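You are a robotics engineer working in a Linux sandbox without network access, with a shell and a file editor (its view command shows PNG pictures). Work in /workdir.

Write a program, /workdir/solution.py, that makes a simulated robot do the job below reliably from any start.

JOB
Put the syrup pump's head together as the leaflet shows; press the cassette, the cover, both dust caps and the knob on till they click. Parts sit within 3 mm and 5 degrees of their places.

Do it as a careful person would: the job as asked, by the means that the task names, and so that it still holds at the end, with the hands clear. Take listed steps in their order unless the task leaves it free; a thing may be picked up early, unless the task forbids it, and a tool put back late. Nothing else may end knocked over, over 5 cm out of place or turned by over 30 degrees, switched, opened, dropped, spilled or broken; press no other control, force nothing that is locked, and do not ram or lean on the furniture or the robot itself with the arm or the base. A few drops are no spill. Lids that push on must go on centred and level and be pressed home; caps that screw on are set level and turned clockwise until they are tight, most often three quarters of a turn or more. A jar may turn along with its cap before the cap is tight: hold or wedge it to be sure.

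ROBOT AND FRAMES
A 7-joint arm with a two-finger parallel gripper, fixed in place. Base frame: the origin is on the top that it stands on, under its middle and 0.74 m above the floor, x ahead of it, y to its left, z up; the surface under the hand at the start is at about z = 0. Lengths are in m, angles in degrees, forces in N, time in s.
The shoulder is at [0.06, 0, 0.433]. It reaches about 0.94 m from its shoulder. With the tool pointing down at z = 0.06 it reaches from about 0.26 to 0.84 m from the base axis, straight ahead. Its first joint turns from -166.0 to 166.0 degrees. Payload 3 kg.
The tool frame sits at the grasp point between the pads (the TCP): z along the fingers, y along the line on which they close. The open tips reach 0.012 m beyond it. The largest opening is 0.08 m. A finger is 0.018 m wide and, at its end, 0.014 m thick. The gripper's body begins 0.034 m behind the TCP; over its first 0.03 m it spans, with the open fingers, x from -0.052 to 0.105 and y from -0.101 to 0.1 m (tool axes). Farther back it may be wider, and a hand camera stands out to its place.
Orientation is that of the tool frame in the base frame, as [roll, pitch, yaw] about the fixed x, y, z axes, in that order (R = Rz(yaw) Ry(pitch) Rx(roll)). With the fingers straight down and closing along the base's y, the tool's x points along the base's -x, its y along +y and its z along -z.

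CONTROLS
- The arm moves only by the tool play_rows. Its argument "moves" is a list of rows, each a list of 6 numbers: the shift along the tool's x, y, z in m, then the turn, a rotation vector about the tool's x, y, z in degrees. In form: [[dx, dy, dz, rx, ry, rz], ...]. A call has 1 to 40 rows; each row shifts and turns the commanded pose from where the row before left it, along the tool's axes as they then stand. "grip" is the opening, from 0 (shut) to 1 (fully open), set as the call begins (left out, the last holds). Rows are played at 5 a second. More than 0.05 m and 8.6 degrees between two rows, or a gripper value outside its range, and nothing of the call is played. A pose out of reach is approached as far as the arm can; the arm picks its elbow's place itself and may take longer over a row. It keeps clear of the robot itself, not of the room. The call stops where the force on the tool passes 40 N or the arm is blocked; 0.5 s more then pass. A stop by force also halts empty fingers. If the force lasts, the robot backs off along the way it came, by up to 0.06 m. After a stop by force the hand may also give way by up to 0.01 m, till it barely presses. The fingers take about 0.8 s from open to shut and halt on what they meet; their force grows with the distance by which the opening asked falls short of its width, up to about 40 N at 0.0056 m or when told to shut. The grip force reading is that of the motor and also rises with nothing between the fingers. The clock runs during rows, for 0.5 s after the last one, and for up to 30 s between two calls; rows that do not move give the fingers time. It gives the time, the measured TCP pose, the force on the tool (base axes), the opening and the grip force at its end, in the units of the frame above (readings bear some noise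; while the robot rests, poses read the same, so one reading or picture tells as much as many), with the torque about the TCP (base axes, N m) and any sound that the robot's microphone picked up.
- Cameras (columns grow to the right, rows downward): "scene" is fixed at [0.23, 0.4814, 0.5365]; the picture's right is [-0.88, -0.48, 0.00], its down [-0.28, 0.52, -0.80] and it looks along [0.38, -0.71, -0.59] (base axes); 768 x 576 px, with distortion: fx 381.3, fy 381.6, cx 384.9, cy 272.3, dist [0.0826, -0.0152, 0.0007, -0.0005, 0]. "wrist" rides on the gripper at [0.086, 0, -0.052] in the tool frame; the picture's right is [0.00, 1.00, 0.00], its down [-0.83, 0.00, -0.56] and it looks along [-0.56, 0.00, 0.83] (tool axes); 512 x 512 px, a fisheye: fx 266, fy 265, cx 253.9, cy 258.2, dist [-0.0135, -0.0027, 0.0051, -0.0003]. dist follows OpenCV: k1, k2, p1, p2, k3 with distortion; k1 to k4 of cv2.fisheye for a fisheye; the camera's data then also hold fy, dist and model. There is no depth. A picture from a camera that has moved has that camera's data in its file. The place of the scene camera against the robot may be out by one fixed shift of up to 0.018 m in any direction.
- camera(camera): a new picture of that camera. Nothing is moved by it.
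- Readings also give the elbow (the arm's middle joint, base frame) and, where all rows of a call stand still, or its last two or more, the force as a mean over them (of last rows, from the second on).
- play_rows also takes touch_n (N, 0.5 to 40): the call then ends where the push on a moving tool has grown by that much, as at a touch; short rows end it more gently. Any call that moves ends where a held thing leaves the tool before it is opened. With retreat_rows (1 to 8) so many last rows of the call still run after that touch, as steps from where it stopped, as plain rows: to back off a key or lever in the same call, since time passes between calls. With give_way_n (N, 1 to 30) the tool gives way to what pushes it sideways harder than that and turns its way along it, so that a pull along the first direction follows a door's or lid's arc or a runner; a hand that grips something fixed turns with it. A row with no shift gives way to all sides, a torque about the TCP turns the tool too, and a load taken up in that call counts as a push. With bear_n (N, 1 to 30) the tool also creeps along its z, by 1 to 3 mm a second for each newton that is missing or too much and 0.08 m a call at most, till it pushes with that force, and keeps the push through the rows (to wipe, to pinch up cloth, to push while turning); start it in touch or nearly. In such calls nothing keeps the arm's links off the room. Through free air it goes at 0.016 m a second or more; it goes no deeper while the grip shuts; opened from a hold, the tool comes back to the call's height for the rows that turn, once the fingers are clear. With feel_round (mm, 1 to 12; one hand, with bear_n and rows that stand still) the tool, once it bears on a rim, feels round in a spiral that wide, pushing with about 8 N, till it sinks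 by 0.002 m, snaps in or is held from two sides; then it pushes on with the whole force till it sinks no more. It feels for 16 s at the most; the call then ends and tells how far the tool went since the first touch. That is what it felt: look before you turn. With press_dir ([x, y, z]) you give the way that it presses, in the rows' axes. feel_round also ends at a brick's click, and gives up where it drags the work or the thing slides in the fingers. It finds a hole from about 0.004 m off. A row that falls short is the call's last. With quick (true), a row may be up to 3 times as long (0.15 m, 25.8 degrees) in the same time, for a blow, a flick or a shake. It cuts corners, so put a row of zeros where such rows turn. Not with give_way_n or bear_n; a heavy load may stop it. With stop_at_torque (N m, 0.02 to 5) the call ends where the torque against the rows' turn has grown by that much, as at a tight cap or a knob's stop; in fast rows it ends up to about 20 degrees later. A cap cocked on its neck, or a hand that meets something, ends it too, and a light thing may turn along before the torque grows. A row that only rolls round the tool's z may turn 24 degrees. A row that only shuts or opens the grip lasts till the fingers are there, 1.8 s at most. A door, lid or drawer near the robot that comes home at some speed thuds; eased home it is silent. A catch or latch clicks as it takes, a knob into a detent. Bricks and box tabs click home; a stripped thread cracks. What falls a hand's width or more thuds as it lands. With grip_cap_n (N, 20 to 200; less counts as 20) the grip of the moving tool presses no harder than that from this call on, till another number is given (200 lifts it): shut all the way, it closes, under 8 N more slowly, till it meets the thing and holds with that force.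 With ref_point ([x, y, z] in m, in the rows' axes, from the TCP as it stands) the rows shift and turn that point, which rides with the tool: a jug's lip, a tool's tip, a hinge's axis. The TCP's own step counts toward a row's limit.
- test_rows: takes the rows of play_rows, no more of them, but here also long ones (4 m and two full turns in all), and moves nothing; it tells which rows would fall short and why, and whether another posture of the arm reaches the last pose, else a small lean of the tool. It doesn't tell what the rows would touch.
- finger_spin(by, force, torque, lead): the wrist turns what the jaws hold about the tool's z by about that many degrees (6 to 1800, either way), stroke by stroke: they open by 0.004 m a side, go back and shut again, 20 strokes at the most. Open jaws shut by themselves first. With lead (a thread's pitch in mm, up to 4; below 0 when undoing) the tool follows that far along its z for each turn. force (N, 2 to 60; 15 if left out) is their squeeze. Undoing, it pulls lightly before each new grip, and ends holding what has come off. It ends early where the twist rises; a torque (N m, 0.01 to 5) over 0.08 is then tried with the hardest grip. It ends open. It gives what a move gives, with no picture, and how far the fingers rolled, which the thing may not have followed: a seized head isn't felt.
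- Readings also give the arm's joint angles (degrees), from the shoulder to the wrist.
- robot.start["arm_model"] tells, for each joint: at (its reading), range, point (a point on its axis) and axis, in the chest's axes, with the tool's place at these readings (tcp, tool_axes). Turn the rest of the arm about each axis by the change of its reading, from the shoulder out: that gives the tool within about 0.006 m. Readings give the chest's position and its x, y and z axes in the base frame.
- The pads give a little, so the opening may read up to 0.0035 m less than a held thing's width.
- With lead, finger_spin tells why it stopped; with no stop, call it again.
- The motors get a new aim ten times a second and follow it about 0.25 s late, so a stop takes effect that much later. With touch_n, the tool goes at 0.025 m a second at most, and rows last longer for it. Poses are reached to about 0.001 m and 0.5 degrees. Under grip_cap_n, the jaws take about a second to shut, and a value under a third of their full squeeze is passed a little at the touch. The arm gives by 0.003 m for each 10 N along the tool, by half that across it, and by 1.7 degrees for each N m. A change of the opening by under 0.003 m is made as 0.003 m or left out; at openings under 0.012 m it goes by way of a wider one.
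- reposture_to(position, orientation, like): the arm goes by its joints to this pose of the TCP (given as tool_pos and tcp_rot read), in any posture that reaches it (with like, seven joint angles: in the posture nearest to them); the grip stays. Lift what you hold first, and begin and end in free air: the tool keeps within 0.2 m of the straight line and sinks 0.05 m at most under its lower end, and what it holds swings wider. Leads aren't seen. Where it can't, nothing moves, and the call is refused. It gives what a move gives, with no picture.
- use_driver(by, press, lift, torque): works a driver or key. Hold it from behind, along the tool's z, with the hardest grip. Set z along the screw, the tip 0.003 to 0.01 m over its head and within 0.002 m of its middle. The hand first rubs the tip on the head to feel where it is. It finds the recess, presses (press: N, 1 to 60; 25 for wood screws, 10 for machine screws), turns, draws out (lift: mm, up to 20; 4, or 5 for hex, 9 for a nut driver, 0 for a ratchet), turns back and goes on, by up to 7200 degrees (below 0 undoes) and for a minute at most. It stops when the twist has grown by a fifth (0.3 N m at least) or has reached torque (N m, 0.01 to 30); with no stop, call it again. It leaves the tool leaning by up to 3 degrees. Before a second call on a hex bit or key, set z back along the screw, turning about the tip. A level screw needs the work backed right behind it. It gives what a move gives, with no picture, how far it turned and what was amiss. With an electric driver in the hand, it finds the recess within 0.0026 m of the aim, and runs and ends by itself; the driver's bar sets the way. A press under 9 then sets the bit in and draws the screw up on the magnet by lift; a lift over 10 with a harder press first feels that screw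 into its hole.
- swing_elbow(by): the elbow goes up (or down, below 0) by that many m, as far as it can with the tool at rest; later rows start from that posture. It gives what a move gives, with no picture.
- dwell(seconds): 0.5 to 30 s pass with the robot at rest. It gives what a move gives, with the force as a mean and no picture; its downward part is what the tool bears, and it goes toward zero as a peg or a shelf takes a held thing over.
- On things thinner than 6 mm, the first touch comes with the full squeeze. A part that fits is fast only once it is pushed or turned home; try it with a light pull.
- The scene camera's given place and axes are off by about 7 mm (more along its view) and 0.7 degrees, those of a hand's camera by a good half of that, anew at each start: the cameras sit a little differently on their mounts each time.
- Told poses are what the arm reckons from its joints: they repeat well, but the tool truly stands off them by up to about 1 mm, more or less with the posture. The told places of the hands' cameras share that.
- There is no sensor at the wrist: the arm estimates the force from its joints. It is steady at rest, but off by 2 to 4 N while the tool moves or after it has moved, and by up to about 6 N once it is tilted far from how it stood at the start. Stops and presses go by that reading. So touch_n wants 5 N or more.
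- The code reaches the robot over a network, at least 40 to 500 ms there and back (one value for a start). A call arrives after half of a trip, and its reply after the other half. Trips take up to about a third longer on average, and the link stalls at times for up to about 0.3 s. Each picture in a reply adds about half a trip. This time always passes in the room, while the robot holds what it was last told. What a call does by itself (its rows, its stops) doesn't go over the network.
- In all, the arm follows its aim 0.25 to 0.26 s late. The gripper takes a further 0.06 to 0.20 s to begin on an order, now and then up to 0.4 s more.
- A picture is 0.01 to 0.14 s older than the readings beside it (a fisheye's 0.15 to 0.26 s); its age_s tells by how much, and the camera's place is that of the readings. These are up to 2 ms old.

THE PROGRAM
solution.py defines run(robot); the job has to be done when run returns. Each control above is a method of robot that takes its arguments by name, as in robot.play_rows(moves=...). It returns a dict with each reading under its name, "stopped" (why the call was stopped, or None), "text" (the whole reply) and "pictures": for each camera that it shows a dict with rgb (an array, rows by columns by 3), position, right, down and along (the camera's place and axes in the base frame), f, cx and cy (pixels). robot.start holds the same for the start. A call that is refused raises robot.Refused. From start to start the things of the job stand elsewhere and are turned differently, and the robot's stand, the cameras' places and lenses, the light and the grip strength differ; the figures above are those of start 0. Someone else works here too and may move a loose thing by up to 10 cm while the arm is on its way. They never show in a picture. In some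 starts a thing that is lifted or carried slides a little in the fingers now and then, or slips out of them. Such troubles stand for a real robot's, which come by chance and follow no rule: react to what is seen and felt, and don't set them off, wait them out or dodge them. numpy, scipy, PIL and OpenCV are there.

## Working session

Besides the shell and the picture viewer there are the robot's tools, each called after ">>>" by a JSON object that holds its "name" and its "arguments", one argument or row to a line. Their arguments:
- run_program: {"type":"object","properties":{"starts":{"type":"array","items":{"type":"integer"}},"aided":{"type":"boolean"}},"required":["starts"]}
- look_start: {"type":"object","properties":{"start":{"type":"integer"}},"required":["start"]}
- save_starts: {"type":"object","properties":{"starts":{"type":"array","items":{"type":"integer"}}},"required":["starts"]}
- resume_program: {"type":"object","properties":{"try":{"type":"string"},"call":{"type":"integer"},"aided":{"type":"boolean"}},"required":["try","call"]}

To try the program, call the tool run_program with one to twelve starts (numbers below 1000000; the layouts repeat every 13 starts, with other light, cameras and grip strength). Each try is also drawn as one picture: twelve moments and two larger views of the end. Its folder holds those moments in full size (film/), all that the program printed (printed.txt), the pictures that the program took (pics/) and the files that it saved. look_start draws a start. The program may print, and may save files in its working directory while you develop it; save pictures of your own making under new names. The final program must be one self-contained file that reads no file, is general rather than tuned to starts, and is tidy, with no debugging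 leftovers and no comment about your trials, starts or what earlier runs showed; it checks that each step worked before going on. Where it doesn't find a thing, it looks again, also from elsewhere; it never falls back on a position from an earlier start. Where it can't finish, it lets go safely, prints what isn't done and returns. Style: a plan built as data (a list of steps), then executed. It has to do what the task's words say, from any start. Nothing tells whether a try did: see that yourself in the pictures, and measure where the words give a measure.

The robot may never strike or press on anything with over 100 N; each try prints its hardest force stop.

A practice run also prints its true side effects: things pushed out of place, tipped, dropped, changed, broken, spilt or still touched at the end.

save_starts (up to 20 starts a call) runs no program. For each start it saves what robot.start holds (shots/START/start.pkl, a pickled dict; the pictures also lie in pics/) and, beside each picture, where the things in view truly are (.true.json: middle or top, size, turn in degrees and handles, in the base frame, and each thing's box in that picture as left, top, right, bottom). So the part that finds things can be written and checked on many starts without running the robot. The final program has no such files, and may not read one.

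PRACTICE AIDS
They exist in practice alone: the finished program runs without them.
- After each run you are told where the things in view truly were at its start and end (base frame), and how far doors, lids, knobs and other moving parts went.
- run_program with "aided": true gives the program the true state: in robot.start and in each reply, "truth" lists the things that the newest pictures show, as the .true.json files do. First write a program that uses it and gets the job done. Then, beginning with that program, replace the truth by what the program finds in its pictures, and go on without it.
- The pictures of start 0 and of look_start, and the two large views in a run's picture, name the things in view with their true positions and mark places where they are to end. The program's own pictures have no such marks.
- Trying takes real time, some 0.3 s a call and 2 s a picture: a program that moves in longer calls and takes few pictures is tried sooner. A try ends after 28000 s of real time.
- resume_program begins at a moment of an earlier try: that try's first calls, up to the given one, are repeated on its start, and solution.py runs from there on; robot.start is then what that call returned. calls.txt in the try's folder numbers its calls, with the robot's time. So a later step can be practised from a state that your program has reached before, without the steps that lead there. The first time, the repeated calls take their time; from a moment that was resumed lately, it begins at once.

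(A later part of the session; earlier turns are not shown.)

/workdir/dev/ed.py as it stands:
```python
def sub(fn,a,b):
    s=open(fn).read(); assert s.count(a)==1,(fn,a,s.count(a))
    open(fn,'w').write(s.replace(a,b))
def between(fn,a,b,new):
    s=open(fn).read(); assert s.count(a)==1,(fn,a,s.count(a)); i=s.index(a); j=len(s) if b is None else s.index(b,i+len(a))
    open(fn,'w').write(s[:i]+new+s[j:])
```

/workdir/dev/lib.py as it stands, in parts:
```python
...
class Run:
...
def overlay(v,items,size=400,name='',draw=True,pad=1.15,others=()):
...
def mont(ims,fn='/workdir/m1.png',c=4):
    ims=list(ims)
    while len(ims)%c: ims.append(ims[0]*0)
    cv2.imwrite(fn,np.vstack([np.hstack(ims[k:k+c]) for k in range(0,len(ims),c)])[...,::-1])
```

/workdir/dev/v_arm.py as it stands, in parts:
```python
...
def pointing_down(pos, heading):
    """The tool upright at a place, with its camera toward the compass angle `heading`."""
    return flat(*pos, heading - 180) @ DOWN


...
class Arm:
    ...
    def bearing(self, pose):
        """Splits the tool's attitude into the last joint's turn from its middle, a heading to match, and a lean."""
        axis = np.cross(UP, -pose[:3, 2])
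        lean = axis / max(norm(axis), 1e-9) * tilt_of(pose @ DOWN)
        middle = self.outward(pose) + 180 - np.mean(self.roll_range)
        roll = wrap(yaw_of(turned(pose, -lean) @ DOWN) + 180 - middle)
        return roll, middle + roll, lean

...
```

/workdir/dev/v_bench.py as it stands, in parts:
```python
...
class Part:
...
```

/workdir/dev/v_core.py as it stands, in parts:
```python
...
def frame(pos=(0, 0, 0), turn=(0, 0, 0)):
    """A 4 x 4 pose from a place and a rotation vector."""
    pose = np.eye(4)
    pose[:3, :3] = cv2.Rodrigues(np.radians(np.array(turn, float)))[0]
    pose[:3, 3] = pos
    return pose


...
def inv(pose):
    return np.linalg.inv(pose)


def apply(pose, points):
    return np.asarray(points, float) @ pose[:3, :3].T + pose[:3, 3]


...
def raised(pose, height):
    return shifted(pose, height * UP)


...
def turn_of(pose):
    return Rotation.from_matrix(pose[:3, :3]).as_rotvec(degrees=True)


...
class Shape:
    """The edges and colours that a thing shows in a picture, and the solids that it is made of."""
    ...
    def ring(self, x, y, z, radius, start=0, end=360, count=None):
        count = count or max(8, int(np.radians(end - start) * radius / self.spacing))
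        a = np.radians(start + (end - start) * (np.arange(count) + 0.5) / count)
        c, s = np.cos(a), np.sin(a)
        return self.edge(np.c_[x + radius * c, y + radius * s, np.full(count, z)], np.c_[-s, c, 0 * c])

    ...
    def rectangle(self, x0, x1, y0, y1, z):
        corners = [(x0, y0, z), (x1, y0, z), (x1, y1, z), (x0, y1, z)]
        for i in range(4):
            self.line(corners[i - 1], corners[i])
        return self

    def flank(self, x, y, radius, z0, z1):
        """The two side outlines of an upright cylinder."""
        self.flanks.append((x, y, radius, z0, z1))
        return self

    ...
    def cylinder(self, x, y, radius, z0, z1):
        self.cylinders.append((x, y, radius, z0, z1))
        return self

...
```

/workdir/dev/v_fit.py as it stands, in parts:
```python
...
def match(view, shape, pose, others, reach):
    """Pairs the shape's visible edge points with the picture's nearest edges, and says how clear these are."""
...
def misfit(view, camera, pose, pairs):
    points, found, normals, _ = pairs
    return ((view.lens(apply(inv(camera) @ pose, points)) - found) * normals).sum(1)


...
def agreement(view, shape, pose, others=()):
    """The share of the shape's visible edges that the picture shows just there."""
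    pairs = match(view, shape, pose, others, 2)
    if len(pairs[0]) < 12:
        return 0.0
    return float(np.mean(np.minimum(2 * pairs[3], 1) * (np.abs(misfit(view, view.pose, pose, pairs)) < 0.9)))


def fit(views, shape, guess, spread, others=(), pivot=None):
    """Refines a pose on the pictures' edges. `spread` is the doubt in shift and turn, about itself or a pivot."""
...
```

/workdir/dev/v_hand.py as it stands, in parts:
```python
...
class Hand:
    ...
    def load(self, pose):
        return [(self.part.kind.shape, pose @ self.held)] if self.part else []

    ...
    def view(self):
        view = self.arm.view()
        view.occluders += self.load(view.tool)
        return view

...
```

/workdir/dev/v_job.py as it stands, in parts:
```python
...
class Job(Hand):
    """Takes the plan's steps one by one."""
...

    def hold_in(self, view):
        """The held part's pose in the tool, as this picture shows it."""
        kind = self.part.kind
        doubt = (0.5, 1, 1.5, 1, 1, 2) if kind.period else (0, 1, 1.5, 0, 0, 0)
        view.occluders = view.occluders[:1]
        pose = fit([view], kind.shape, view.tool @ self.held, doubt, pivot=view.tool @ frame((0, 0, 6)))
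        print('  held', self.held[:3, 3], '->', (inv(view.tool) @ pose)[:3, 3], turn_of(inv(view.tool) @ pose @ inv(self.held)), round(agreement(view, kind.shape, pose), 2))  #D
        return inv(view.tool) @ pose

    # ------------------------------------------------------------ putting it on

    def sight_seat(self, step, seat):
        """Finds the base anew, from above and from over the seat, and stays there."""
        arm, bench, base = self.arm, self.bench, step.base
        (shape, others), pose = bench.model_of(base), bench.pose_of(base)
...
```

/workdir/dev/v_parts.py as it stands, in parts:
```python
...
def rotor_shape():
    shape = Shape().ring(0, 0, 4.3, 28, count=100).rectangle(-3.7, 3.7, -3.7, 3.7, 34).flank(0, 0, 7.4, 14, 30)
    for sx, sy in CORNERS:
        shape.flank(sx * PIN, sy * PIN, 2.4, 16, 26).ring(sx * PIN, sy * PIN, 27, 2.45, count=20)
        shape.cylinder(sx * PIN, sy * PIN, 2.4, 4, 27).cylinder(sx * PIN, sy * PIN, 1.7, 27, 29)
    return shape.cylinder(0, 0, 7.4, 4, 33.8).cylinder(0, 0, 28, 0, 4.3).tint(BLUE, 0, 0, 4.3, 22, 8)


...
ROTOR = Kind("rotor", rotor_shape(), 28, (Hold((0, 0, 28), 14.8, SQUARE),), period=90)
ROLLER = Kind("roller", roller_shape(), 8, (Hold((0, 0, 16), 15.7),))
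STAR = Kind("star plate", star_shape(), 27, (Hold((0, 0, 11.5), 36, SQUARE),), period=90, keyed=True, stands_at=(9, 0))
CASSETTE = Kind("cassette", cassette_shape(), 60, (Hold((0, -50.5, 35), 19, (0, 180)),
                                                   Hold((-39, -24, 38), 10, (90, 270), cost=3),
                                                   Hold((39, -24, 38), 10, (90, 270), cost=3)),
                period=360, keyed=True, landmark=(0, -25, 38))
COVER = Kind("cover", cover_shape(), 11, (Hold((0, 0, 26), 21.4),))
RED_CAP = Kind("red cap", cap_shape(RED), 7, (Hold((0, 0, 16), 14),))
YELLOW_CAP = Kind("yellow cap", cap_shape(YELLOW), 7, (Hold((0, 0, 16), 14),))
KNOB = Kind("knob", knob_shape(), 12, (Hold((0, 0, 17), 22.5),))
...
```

```bash
cd /workdir/dev; cat > t.py <<'E'
from lib import *
K={k.name:k for k in (ROTOR,ROLLER,STAR,CASSETTE,COVER,RED_CAP,YELLOW_CAP,KNOB)}
def est(v,kind,held,tiltd):
    v.occluders=v.occluders[:1]
    g=v.tool@held
    piv=pointing_down(apply(v.tool,(0,0,6)),np.degrees(np.arctan2(*v.tool[1::-1,1]))+90)
    out=[]
    for drop in (0,2,4,6):
      for turn in ((0,-5,5,-10,10) if tiltd else (0,)):
        doubt=(0.5,1,1.5,1,1+tiltd,2) if kind.period else (0,1,1.5,0,tiltd,0)
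        p=fit([v],kind.shape,piv@frame(turn=(0,turn,0))@inv(piv)@raised(g,-drop),doubt,pivot=piv)
        pairs=match(v,kind.shape,p,(),2); m=np.abs(misfit(v,v.pose,p,pairs))
        out.append((float(np.mean(np.minimum(2*pairs[3],1)*np.exp(-(m/0.7)**2))),drop,turn,p))
    s,drop,turn,p=max(out,key=lambda o:o[0]-0.004*o[1]-0.003*abs(o[2]))
    rel=inv(piv)@p@inv(g)@piv
    return f"{out[0][0]:.2f}->{s:.2f} dz {rel[2,3]:5.1f} ry {turn_of(rel)[1]:5.1f}"
for run in ('014_start13','013_start6','013_start2'):
    R=Run('/workdir/runs/'+run); log=open(f'/workdir/runs/{run}/printed.txt').read()
    for i in map(int,re.findall(r'view (\d+)[^\n]*\n  base[^\n]*\n  held',log)):
        st=pickle.load(open(R.f[i],'rb'))['state']; kind=K[st['part']]
        print(run,i,kind.name.ljust(10),est(R[i],kind,st['held'],0),'|',est(R[i],kind,st['held'],3))
E
python3 t.py
```

```text
014_start13 16 rotor      0.53->0.57 dz   4.6 ry  -0.6 | 0.54->0.57 dz   4.4 ry  -1.3
014_start13 25 roller     0.50->0.50 dz  -0.3 ry  -0.0 | 0.70->0.70 dz  -0.6 ry  -2.2
014_start13 34 roller     0.71->0.71 dz   0.1 ry   0.0 | 0.78->0.78 dz  -0.0 ry  -1.3
014_start13 43 roller     0.53->0.53 dz  -0.7 ry  -0.0 | 0.57->0.57 dz  -0.9 ry  -1.5
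014_start13 52 roller     0.49->0.49 dz  -0.1 ry  -0.0 | 0.53->0.54 dz   0.6 ry  -1.0
014_start13 67 star plate 0.35->0.35 dz   0.2 ry   0.9 | 0.35->0.35 dz   0.2 ry   1.0
014_start13 76 cassette   0.70->0.70 dz   0.3 ry   0.1 | 0.70->0.70 dz   0.3 ry   0.1
014_start13 87 cover      0.19->0.30 dz   2.7 ry  -0.0 | 0.52->0.63 dz   2.0 ry  -8.0
014_start13 91 cover      0.43->0.56 dz   1.4 ry   0.0 | 0.48->0.67 dz   1.8 ry  -3.1
014_start13 95 cover      0.38->0.54 dz   1.8 ry   0.0 | 0.44->0.68 dz   2.1 ry  -2.4
014_start13 98 cover      0.33->0.49 dz   1.6 ry  -0.0 | 0.46->0.61 dz   1.6 ry   0.9
014_start13 101 cover      0.39->0.48 dz   1.5 ry   0.0 | 0.47->0.64 dz   1.8 ry  -2.1
014_start13 104 cover      0.44->0.52 dz   1.6 ry  -0.0 | 0.52->0.63 dz   2.0 ry  -2.3
013_start6 16 rotor      0.50->0.50 dz   0.1 ry  -0.2 | 0.50->0.55 dz   2.8 ry  -1.1
013_start6 25 roller     0.51->0.51 dz  -0.2 ry   0.0 | 0.66->0.66 dz  -0.5 ry  -2.1
013_start6 34 roller     0.62->0.62 dz  -0.1 ry   0.0 | 0.73->0.74 dz  -0.2 ry  -1.7
013_start6 43 roller     0.49->0.49 dz   0.1 ry   0.0 | 0.54->0.54 dz  -0.0 ry  -1.6
013_start6 52 roller     0.58->0.58 dz   0.0 ry  -0.0 | 0.62->0.62 dz  -0.1 ry  -1.0
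013_start6 61 star plate 0.70->0.70 dz   0.2 ry   0.3 | 0.70->0.70 dz   0.2 ry   0.3
013_start6 70 cassette   0.68->0.68 dz  -0.1 ry  -0.2 | 0.68->0.68 dz  -0.1 ry  -0.2
013_start6 81 cover      0.45->0.45 dz  -0.5 ry   0.0 | 0.64->0.64 dz  -0.5 ry  -1.8
013_start6 92 red cap    0.87->0.87 dz  -1.5 ry   0.0 | 0.89->0.89 dz  -1.5 ry  -0.5
013_start6 103 yellow cap 0.76->0.76 dz   0.2 ry  -0.0 | 0.76->0.76 dz   0.2 ry  -0.2
013_start6 114 knob       0.91->0.91 dz  -0.1 ry  -0.0 | 0.92->0.92 dz  -0.0 ry   0.3
013_start2 16 rotor      0.50->0.57 dz   5.2 ry  -0.9 | 0.51->0.58 dz   5.0 ry  -1.8
013_start2 25 roller     0.67->0.67 dz   0.1 ry   0.0 | 0.82->0.84 dz  -0.1 ry  -2.3
013_start2 34 roller     0.60->0.60 dz   0.1 ry   0.0 | 0.61->0.61 dz   0.0 ry  -0.6
013_start2 43 roller     0.50->0.50 dz  -0.8 ry   0.0 | 0.43->0.48 dz  -0.5 ry  -4.6
013_start2 52 roller     0.52->0.52 dz   0.1 ry   0.0 | 0.58->0.58 dz   0.0 ry  -1.1
013_start2 61 star plate 0.71->0.71 dz   0.3 ry   0.2 | 0.70->0.70 dz   0.3 ry   0.2
013_start2 70 cassette   0.71->0.71 dz   0.0 ry  -0.0 | 0.71->0.71 dz   0.0 ry  -0.0
013_start2 81 cover      0.48->0.48 dz  -0.0 ry  -0.0 | 0.54->0.57 dz   0.4 ry  -3.6
013_start2 102 red cap    0.88->0.88 dz  -0.5 ry   0.0 | 0.89->0.89 dz  -0.6 ry  -0.4
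013_start2 113 yellow cap 0.76->0.76 dz  -0.9 ry   0.0 | 0.75->0.75 dz  -0.9 ry   0.1
```

```bash
cd /workdir/dev; python3 - <<'E'
from ed import *
sub('v_parts.py','Shape().ring(0, 0, 4.3, 28, count=100).rectangle(-3.7, 3.7, -3.7, 3.7, 34).flank(0, 0, 7.4, 14, 30)',
 'Shape().ring(0, 0, 4.3, 28, count=100).ring(0, 0, 0, 28, count=60)\n    shape.rectangle(-3.7, 3.7, -3.7, 3.7, 34).flank(0, 0, 7.4, 14, 30)')
between('v_job.py','    def hold_in(self, view):','    # ---','''    def hold_in(self, view):
        """The held part's pose in the tool, as this picture shows it; it may have slid or turned in the fingers."""
        kind, guess = self.part.kind, view.tool @ self.held
        pads = pointing_down(apply(view.tool, (0, 0, 6)), self.arm.bearing(view.tool)[1])
        doubt = np.array((0.5, 1, 1.5, 1, 1, 2) if kind.period else (0, 1, 1.5, 0, 0, 0))
        view.occluders = view.occluders[:1]
        kept = fit([view], kind.shape, guess, doubt, pivot=pads)
        slid = [fit([view], kind.shape, pads @ frame(turn=(0, turn, 0)) @ inv(pads) @ raised(guess, -drop),
                    doubt + (0, 0, 0, 0, 3, 0), pivot=pads) for drop, turn in product((0, 2, 4, 6), (0, -6, 6, -12, 12))]
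        pose = max([kept, *slid], key=lambda option: agreement(view, kind.shape, option) + 0.2 * (option is kept))
        print('  held', (inv(pads) @ pose @ inv(guess) @ pads)[:3, 3], turn_of(inv(pads) @ pose @ inv(guess) @ pads), round(agreement(view, kind.shape, kept), 2), round(max(agreement(view, kind.shape, p) for p in slid), 2), 'kept' if pose is kept else 'SLID')  #D
        return inv(view.tool) @ pose

''')
E
cat > t.py <<'E'
from lib import *
K={k.name:k for k in (ROTOR,ROLLER,STAR,CASSETTE,COVER,RED_CAP,YELLOW_CAP,KNOB)}
class A(Arm):
    def __init__(s): s.shoulder=np.array([60,0,433.]); s.roll_range=[-166+37,166+37]
j=Job.__new__(Job); j.arm=A()
for run in ('014_start13','013_start6','013_start2','013_start0','013_start12'):
    R=Run('/workdir/runs/'+run); log=open(f'/workdir/runs/{run}/printed.txt').read()
    for i in map(int,re.findall(r'view (\d+)[^\n]*\n  base[^\n]*\n  held',log)):
        st=pickle.load(open(R.f[i],'rb'))['state']; kind=K[st['part']]
        j.part=Part(kind,None); j.held=st['held']
        print(run[4:],i,kind.name.ljust(10),end=''); j.hold_in(R[i])
E
python3 t.py
```

```text
start13 16 rotor       held [-0.36  0.07  0.53] [-0.02  0.28  4.12] 0.71 0.73 kept
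start13 25 roller      held [ 0.    0.26 -0.64] [-0.   -2.56  0.  ] 0.72 0.95 SLID
start13 34 roller      held [-0.    0.12  0.12] [-0.  0.  0.] 0.79 0.97 kept
start13 43 roller      held [ 0.    0.22 -0.71] [ 0. -0.  0.] 0.67 0.67 kept
start13 52 roller      held [ 0.    0.36 -0.13] [ 0. -0.  0.] 0.57 0.73 kept
start13 67 star plate  held [-0.15  0.25  0.22] [-0.33  0.88 -0.17] 0.43 0.44 kept
start13 76 cassette    held [ 0.15 -0.39  0.34] [-0.01  0.08  0.08] 0.86 0.86 kept
start13 87 cover       held [-0.27 -0.33  1.98] [-0.   -7.87  0.  ] 0.3 0.72 SLID
start13 91 cover       held [-0.    0.43 -0.37] [0. 0. 0.] 0.55 0.75 kept
start13 95 cover       held [-0.09 -1.64  2.11] [-0.   -2.45  0.  ] 0.55 0.78 SLID
start13 98 cover       held [-0.08 -0.81  1.97] [-0.   -2.33 -0.  ] 0.52 0.73 SLID
start13 101 cover       held [-0.    0.97  0.92] [0.   6.11 0.  ] 0.55 0.75 SLID
start13 104 cover       held [-0.    1.14  0.03] [ 0. -0.  0.] 0.54 0.74 kept
start6 16 rotor       held [-0.17  0.28  0.01] [ 0.03 -0.08  0.46] 0.7 0.7 kept
start6 25 roller      held [ 0.    0.15 -0.21] [0. 0. 0.] 0.67 0.83 kept
start6 34 roller      held [ 0.   -0.06 -0.12] [-0.  0.  0.] 0.77 0.92 kept
start6 43 roller      held [-0.   -0.36  0.14] [-0.  0.  0.] 0.68 0.7 kept
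start6 52 roller      held [ 0.   -0.17  0.  ] [ 0. -0.  0.] 0.68 0.74 kept
start6 61 star plate  held [-0.17  0.06  0.2 ] [0.35 0.3  0.55] 0.86 0.87 kept
start6 70 cassette    held [-0.14 -0.42 -0.11] [ 0.13 -0.18 -0.2 ] 0.82 0.82 kept
start6 81 cover       held [-0.   -0.01 -0.46] [ 0. -0. -0.] 0.57 0.76 kept
start6 92 red cap     held [-0.   -0.25 -1.46] [-0.  0. -0.] 1.0 1.0 kept
start6 103 yellow cap  held [-0.   -0.3   0.18] [-0. -0. -0.] 0.86 0.87 kept
start6 114 knob        held [ 0.   -0.14 -0.06] [-0. -0. -0.] 0.96 0.96 kept
start2 16 rotor       held [-0.25 -0.12  0.88] [-0.03 -0.1   5.6 ] 0.7 0.76 kept
start2 25 roller      held [ 0.   -0.19 -0.19] [ 0.   -2.22 -0.  ] 0.77 1.0 SLID
start2 34 roller      held [ 0.   -0.33  0.12] [-0.  0. -0.] 0.71 0.72 kept
start2 43 roller      held [ 0.    0.05 -0.8 ] [-0. -0. -0.] 0.6 0.7 kept
start2 52 roller      held [-0.   -0.2  -0.18] [ 0.   -2.26  0.  ] 0.6 0.82 SLID
start2 61 star plate  held [ 0.06 -0.22  0.34] [0.3  0.17 0.38] 0.89 0.9 kept
start2 70 cassette    held [0.11 0.05 0.01] [-0.04 -0.02  0.05] 0.88 0.88 kept
start2 81 cover       held [-0.    0.04 -0.03] [ 0. -0. -0.] 0.58 0.66 kept
start2 102 red cap     held [ 0.   -0.11 -0.53] [ 0.  0. -0.] 0.99 0.99 kept
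start2 113 yellow cap  held [-0.    0.45 -0.85] [0. 0. 0.] 0.89 0.89 kept
start0 16 rotor       held [-0.13 -0.01 -0.13] [ 0.04 -0.14  0.31] 0.73 0.76 kept
start0 25 roller      held [-0.   -0.15 -0.18] [ 0.   -2.89 -0.  ] 0.6 0.91 SLID
start0 34 roller      held [0.   0.09 0.2 ] [-0.  0.  0.] 0.68 0.86 kept
start0 43 roller      held [ 0.   -0.05  0.  ] [-0.  0. -0.] 0.61 0.79 kept
start0 52 roller      held [ 0.   -0.06 -0.64] [-0.  -1.9 -0. ] 0.74 0.94 SLID
start0 61 star plate  held [-0.09 -0.09 -0.25] [0.38 0.54 0.45] 0.9 0.89 kept
start0 70 cassette    held [-0.1   0.1  -0.14] [0.06 0.11 0.04] 0.79 0.8 kept
start0 81 cover       held [-0.   -0.87 -0.4 ] [ 0.   -3.29  0.  ] 0.5 0.75 SLID
start0 102 red cap     held [ 0.    0.   -0.05] [-0. -0.  0.] 0.84 0.96 kept
start0 113 yellow cap  held [ 0.   -0.34 -0.64] [ 0. -0. -0.] 0.97 0.98 kept
start12 16 rotor       held [-0.41 -0.18 -0.07] [0.02 0.14 0.03] 0.72 0.71 kept
start12 25 roller      held [-0.    0.23 -0.26] [-0.  -2.3 -0. ] 0.74 1.0 SLID
start12 34 roller      held [-0.    0.23  0.17] [0. 0. 0.] 0.66 0.66 kept
start12 43 roller      held [ 0.   -0.25 -0.37] [-0. -0. -0.] 0.49 0.66 kept
start12 52 roller      held [ 0.   -0.45  0.86] [-0.  0. -0.] 0.63 0.69 kept
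start12 61 star plate  held [ 0.12 -0.05  0.32] [0.27 0.15 0.41] 0.86 0.87 kept
start12 70 cassette    held [-0.21  0.22  0.02] [0.04 0.16 0.06] 0.84 0.84 kept
```

```bash
cd /workdir/dev; cat > t.py <<'E'
from lib import *
K={k.name:k for k in (ROTOR,ROLLER,STAR,CASSETTE,COVER,RED_CAP,YELLOW_CAP,KNOB)}
ims=[]
for run,i in (('013_start2',25),('013_start12',25),('013_start6',81),('013_start0',81)):
    R=Run('/workdir/runs/'+run); st=pickle.load(open(R.f[i],'rb'))['state']; kind=K[st['part']]; v=R[i]
    ims+= [overlay(v,[(kind.shape,v.tool@st['held'])],380,draw=d,pad=1.5) for d in (False,True)]
mont(ims,c=4)
E
python3 t.py
```

```text
(no output)
```

View /workdir/m1.png

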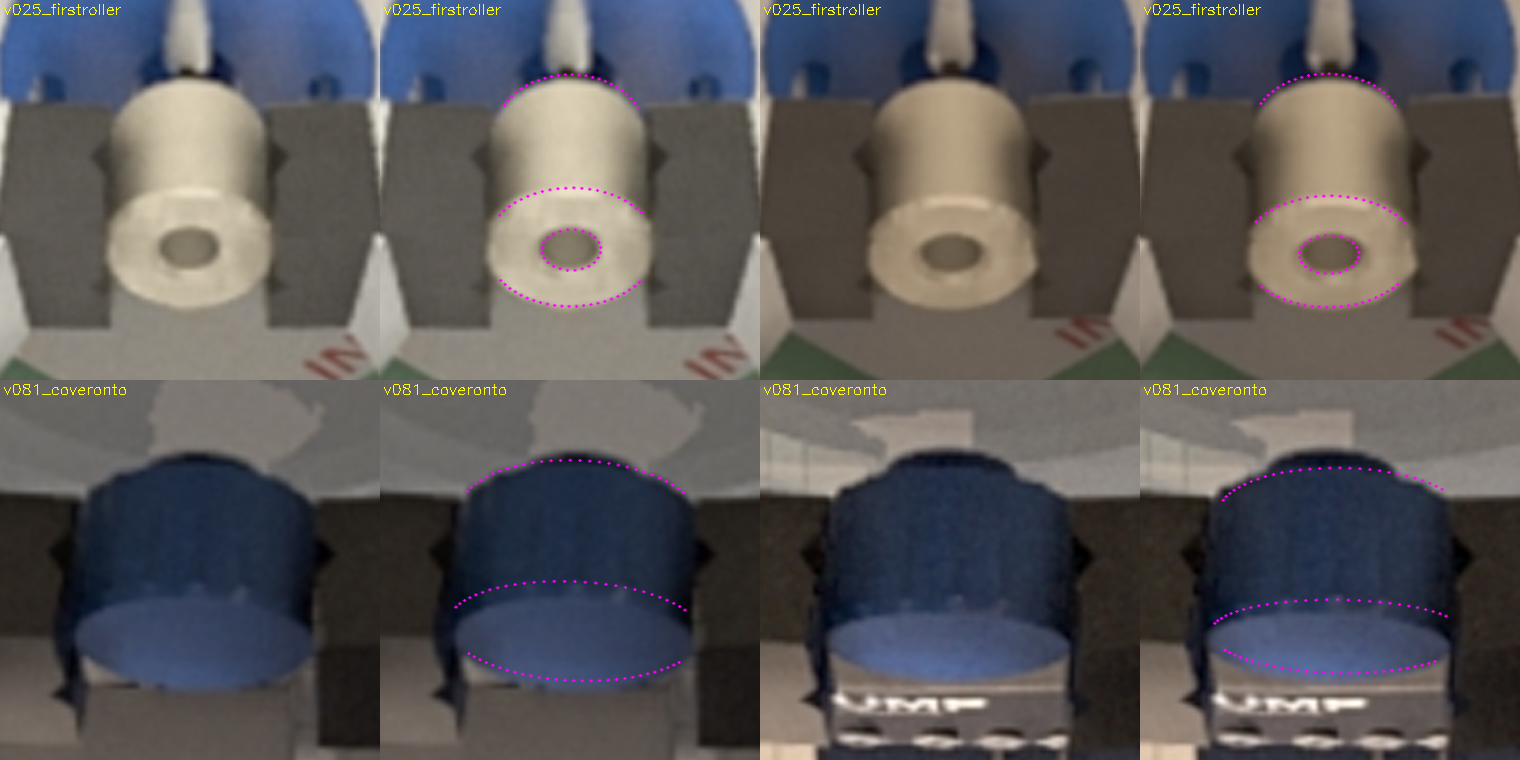

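```bash
cd /workdir/dev; cat > t.py <<'E'
from lib import *
data={'roller':[],'cover':[]}
for run in ('014_start13','013_start6','013_start2','013_start0','013_start12'):
    R=Run('/workdir/runs/'+run); log=open(f'/workdir/runs/{run}/printed.txt').read()
    if run=='013_start6': print([(t['name'],t['size'],t['foot_top_z']) for t in R[1].truth][:14])
    for i in map(int,re.findall(r'view (\d+)[^\n]*\n(?:  base[^\n]*\n)?  held',log)):
        st=pickle.load(open(R.f[i],'rb'))['state']
        if st['part'] in data and not (run=='014_start13' and i>85): data[st['part']].append((R[i],st['held']))
def score(shape,items):
    S=[];Z=[]
    for v,h in items:
        piv=pointing_down(apply(v.tool,(0,0,6)),np.degrees(np.arctan2(*v.tool[1::-1,1]))+90)
        p=fit([v],shape,v.tool@h,(0,1,1.5,0,0,0),pivot=piv); pairs=match(v,shape,p,(),2); m=np.abs(misfit(v,v.pose,p,pairs))
        S.append(np.mean(np.minimum(2*pairs[3],1)*np.exp(-(m/0.7)**2))); Z.append((p-v.tool@h)[2,3])
    return round(np.mean(S),3),round(np.mean(Z),2)
out=[]
for rt,zb,rh in product((7.5,7.7,7.85),(0,0.4,0.7,1.0),(2.6,2.8)):
    s=Shape(0.7).ring(0,0,18,rt).ring(0,0,18,rh).ring(0,0,zb,7.85).flank(0,0,7.85,1,17).cylinder(0,0,min(rt,7.85),zb,18)
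    out.append((score(s,data['roller'][::2]),rt,zb,rh))
print(sorted(out)[::-1][:6])
out=[]
for rt,zt,zb in product((10.1,10.4,10.7),(25.6,26),(12.8,13.3,13.8,14.4,15)):
    s=Shape(0.8).ring(0,0,zt,rt).ring(0,0,zb,10.7).flank(0,0,10.7,15,25).cylinder(0,0,rt,zb,zt).cylinder(0,0,42,0,9.6)
    out.append((score(s,data['cover']),rt,zt,zb))
print(sorted(out)[::-1][:8],[o for o in out if o[1:]==(10.7,25.6,14.4)])
E
python3 t.py
```

```text
[('pump drive', [0.2, 0.14, 0.106], [0.01, 0.116]), ('pump rotor', [0.056, 0.056, 0.034], [0.01, 0.044]), ('pump roller', [0.016, 0.015, 0.018], [0.01, 0.028]), ('pump roller', [0.016, 0.015, 0.018], [0.01, 0.028]), ('pump roller', [0.016, 0.015, 0.018], [0.01, 0.028]), ('pump roller', [0.016, 0.015, 0.018], [0.01, 0.028]), ('star plate', [0.043, 0.041, 0.004], [0.019, 0.023]), ('tube cassette', [0.128, 0.104, 0.05], [0.01, 0.06]), ('clear pump cover', [0.084, 0.084, 0.026], [0.01, 0.036]), ('red dust cap', [0.014, 0.014, 0.017], [0.01, 0.027]), ('yellow dust cap', [0.014, 0.014, 0.017], [0.01, 0.027]), ('speed knob', [0.024, 0.023, 0.018], [0.01, 0.028]), ('green parts board', [0.66, 0.3, 0.019], [0.0, 0.019])]
[((np.float64(0.724), np.float64(0.28)), 7.85, 1.0, 2.6), ((np.float64(0.708), np.float64(0.29)), 7.85, 1.0, 2.8), ((np.float64(0.664), np.float64(0.39)), 7.85, 0.7, 2.8), ((np.float64(0.664), np.float64(0.38)), 7.85, 0.7, 2.6), ((np.float64(0.631), np.float64(0.27)), 7.7, 1.0, 2.6), ((np.float64(0.618), np.float64(0.27)), 7.7, 1.0, 2.8)]
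[((np.float64(0.798), np.float64(0.11)), 10.1, 26, 13.8), ((np.float64(0.763), np.float64(0.53)), 10.1, 25.6, 13.3), ((np.float64(0.72), np.float64(0.13)), 10.4, 26, 13.8), ((np.float64(0.695), np.float64(0.43)), 10.1, 25.6, 13.8), ((np.float64(0.693), np.float64(0.56)), 10.4, 25.6, 13.3), ((np.float64(0.615), np.float64(0.12)), 10.1, 26, 13.3), ((np.float64(0.613), np.float64(0.05)), 10.1, 26, 14.4), ((np.float64(0.609), np.float64(0.1)), 10.7, 26, 13.8)] [((np.float64(0.463), np.float64(0.21)), 10.7, 25.6, 14.4)]
```

```bash
cd /workdir/dev; python3 - <<'E'
s=open('t.py').read()
s=s.replace("product((7.5,7.7,7.85),(0,0.4,0.7,1.0),(2.6,2.8))","product((7.85,8.0),(1.0,1.3,1.6),(2.6,))").replace("product((10.1,10.4,10.7),(25.6,26),(12.8,13.3,13.8,14.4,15))","product((9.7,9.9,10.1),(26,),(13.4,13.7,14.0))")
s=s.replace("if run=='013_start6': print","if 0: print").replace("return round(np.mean(S),3),round(np.mean(Z),2)","return round(float(np.mean(S)),3),round(float(np.mean(Z)),2)")
open('t.py','w').write(s)
E
python3 t.py
```

```text
[((0.789, 0.3), 8.0, 1.0, 2.6), ((0.724, 0.28), 7.85, 1.0, 2.6), ((0.719, 0.25), 8.0, 1.3, 2.6), ((0.668, 0.21), 7.85, 1.3, 2.6), ((0.627, 0.25), 8.0, 1.6, 2.6), ((0.57, 0.21), 7.85, 1.6, 2.6)]
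[((0.791, 0.06), 10.1, 26, 14.0), ((0.777, 0.04), 9.9, 26, 14.0), ((0.765, 0.13), 10.1, 26, 13.7), ((0.742, 0.12), 9.9, 26, 13.7), ((0.686, 0.03), 9.7, 26, 14.0), ((0.647, 0.14), 9.7, 26, 13.7), ((0.635, 0.14), 10.1, 26, 13.4), ((0.607, 0.13), 9.9, 26, 13.4)] []
```

```bash
cd /workdir/runs; grep -h -B3 -A8 -i 'left the\|slipp\|thud' 0*/printed.txt | cut -c1-260 | head -50; grep -h -o 'heard.*' 0*/printed.txt | cut -c1-60 | sed 's/[0-9.]\+/N/g' | sort | uniq -c
```

```text
   . t48.2 p[ 672.2 -114.5   64.8] e[151.31   9.99 -93.94] r[ 0.38 -2.   -0.3 ] F[ 0.1 -1.9 -0.2] o14.5 J[-17, 49, 6, 106, -10, 26, -94] stops so far: 2, the hardest at 40 N stopped in row 3: the force on the tool passed its limit at 40 N (the readings are fro
carried 0.7139387726783752 view 8 in tool [ 0.08 -0.18 30.53] turn [-0.38 -0.58  0.89]
drive now (520.12 -124.64 72.30 yaw 179.05 tilt 0.00) 0.0
   . t52.8 p[ 586.4 -119.9  109.6] e[ 65.51   4.59 -27.14] r[ 0.29 -0.9  -0.29] F[-0.4 -0.8 -0.6] o0.0 J[-21, 34, 7, 126, -10, 21, -95] stops so far: 2, the hardest at 40 N stopped in row 17: the held thing left the tool; the commanded pose is now the measured
settle 0 [ 65.51   4.59 -27.14] [ 0.29 -0.9  -0.29]
   . t59.1 p[ 461.3 -128.4  161.3] e[-0.64  0.21  0.13] r[ 0.24 -0.12 -0.02] F[ 0.2 -0.6 -0.8] o0.0 J[-28, 14, 8, 150, -9, 18, -100] mean force: [0.16, -0.59, -0.85] stops so far: 2, the hardest at 40 N
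settle 1 [-59.59  -3.91  24.56] [0.   0.6  0.21]
   . t62.7 p[ 514.9 -124.7  139.1] e[-0.67  0.39  0.04] r[ 0.04 -0.04  0.15] F[-0.7 -1.6  2.2] o0.0 J[-24, 23, 7, 140, -11, 19, -97] mean force: [-0.53, -1.61, 2.27] stops so far: 2, the hardest at 40 N
settle 2 [-5.99 -0.21  2.36] [-0.2   0.2   0.21]
   . t64.5 p[ 520.8 -124.5  137.1] e[-0.17  0.4   0.16] r[-0.12  0.12 -0.18] F[-0.4 -1.4  1.4] o0.0 J[-24, 24, 7, 139, -11, 19, -96] mean force: [-0.31, -1.37, 1.17] stops so far: 2, the hardest at 40 N
settle 3 [-0.09 -0.01  0.36] [-0.2   0.2  -0.29]
   . t68.3 p[ 520.4 -124.   126.7] e[-0.57  0.9  -0.24] r[-0.12  0.12 -0.18] F[ 0.3 -0.6  1. ] o0.0 J[-24, 26, 7, 138, -12, 18, -95] mean force: [0.19, -0.69, 0.78] stops so far: 2, the hardest at 40 N
--
   . t178.4 p[659.8  -5.   25.7] e[-0.86 -0.16  0.06] r[ 0.   -0.   -0.08] F[ 1.7 -2.2  0.4] o14.7 J[17, 54, -15, 106, 31, 24, 70] mean force: [1.66, -2.2, 0.42] stops so far: 2, the hardest at 40 N
gripped (659.35 -6.16 9.79 yaw 179.05 tilt 0.06) 0.621052622795105 view 28 in tool [-1.17 -0.43 15.91] expected [ 0.13  0.17 15.7 ]
   . t180.2 p[659.1  -5.1  37.6] e[-1.56 -0.26 -0.04] r[ 0.   -0.   -0.08] F[ 0.9 -2.2  0.3] o14.7 J[17, 52, -16, 107, 31, 25, 70] stops so far: 2, the hardest at 40 N
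   . t182.7 p[636.  -24.2 185.8] e[101.41  86.44  40.5 ] r[   0.6    0.  -110.2] F[ 0.5 -1.2  0.7] o0.0 J[19, 29, -20, 121, 19, 32, 51] heard: thud stops so far: 2, the hardest at 40 N stopped in row 9: the held thing left the tool; the commanded pose is now t
   . t183.9 p[636.1 -24.6 185.9] e[ 0.1 -0.4  0.1] r[-0.09 -0.04 -0.1 ] F[ 0.1 -0.9  0.9] o0.0 J[19, 29, -20, 121, 19, 32, 51] out of reach, approached as far as the arm can: row 1 stops so far: 2, the hardest at 40 N
   . t188.3 p[ 534.7 -110.7  145.2] e[ 0.11 -0.06 -0.1 ] r[ 0. -0.  0.] F[0.  0.1 1. ] o0.0 J[-14, 23, 0, 138, -1, 18, -57] mean force: [-0.03, 0.04, 0.99] stops so far: 2, the hardest at 40 N
carried 0.16495507955551147 view 29 in tool [ 0.07  0.79 15.6 ] turn [-0.08 -0.13 -0.  ]
drive now (521.20 -129.33 72.22 yaw 176.58 tilt 0.00) 0.5525590777397156
rotor now (520.09 -124.24 72.33 yaw 177.05 tilt 0.00) 0.07305499166250229
   . t191.1 p[ 534.7 -109.9  123.6] e[ 0.4  -0.06  0.3 ] r[-0.   -0.    0.22] F[ 0.4 -0.5  1. ] o0.0 J[-14, 27, 0, 138, -1, 16, -56] mean force: [0.41, -0.63, 0.87] stops so far: 2, the hardest at 40 N
settle 0 [ 0.4  -0.06  0.3 ] [-0.    0.    0.22]
   . t192.7 p[ 533.6 -109.8  122.9] e[-0.34 -0.02 -0.13] r[-0.07  0.07 -0.  ] F[ 0.8 -1.4  1.4] o0.0 J[-13, 27, 0, 138, -1, 16, -56] mean force: [0.86, -1.3, 1.39] stops so far: 2, the hardest at 40 N
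--
   . t108.4 p[ 520.6 -124.1  132.8] e[-0.6  0.4  1.5] r[0.  0.  0.2] F[-0.3 -1.7  0.5] o14.5 J[-52, 30, 30, 138, -42, 21, -164]
   . t110.0 p[ 520.3 -124.3  132.6] e[-0.7  0.3  1.5] r[0.  0.  0.2] F[-0.4 -2.   1.5] o14.5 J[-52, 30, 30, 138, -43, 21, -164]
   view 16 [pump rotor in tool [ 0.5  0.7 11.6] tilt 1]
   . t112.7 p[ 520.2 -124.5  121.2] e[-0.8  0.1 23.1] r[0.  0.  0.2] F[ 0.2 -2.2  1.9] o0.0 J[-50, 31, 28, 137, -44, 20, -163] stopped in row 8: the held thing left the tool; the commanded pose is now the measured one
  gap 19.17
  gap 19.17
   . t114.2 p[ 520.1 -124.4  120.2] e[-0.2  0.1  0.5] r[0. 0. 0.] F[-0.1 -1.9  2.1] o0.0 J[-50, 31, 28, 137, -45, 20, -163]
  gap 18.17
   . t115.7 p[ 520.3 -124.5  120. ] e[0.  0.  1.8] r[0. 0. 0.] F[-1.3 -1.5  7.5] o0.0 J[-50, 32, 28, 137, -45, 20, -163]
  gap 17.97
   . t117.1 p[ 520.3 -124.5  120. ] e[ 0.1 -0.   3.3] r[ 0.   0.1 -0. ] F[-2.5 -1.4 10.6] o0.0 J[-50, 32, 28, 137, -45, 20, -163]
  gap 17.97
      1 heard: pop stopped in row N: it sank and bears again, or is
      1 heard: pop stopped in row N: the force on the tool passed i
     16 heard: snap
      4 heard: snap stopped in row N: the force on the tool changed
      1 heard: thud stops so far: N, the hardest at N N stopped in 
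```

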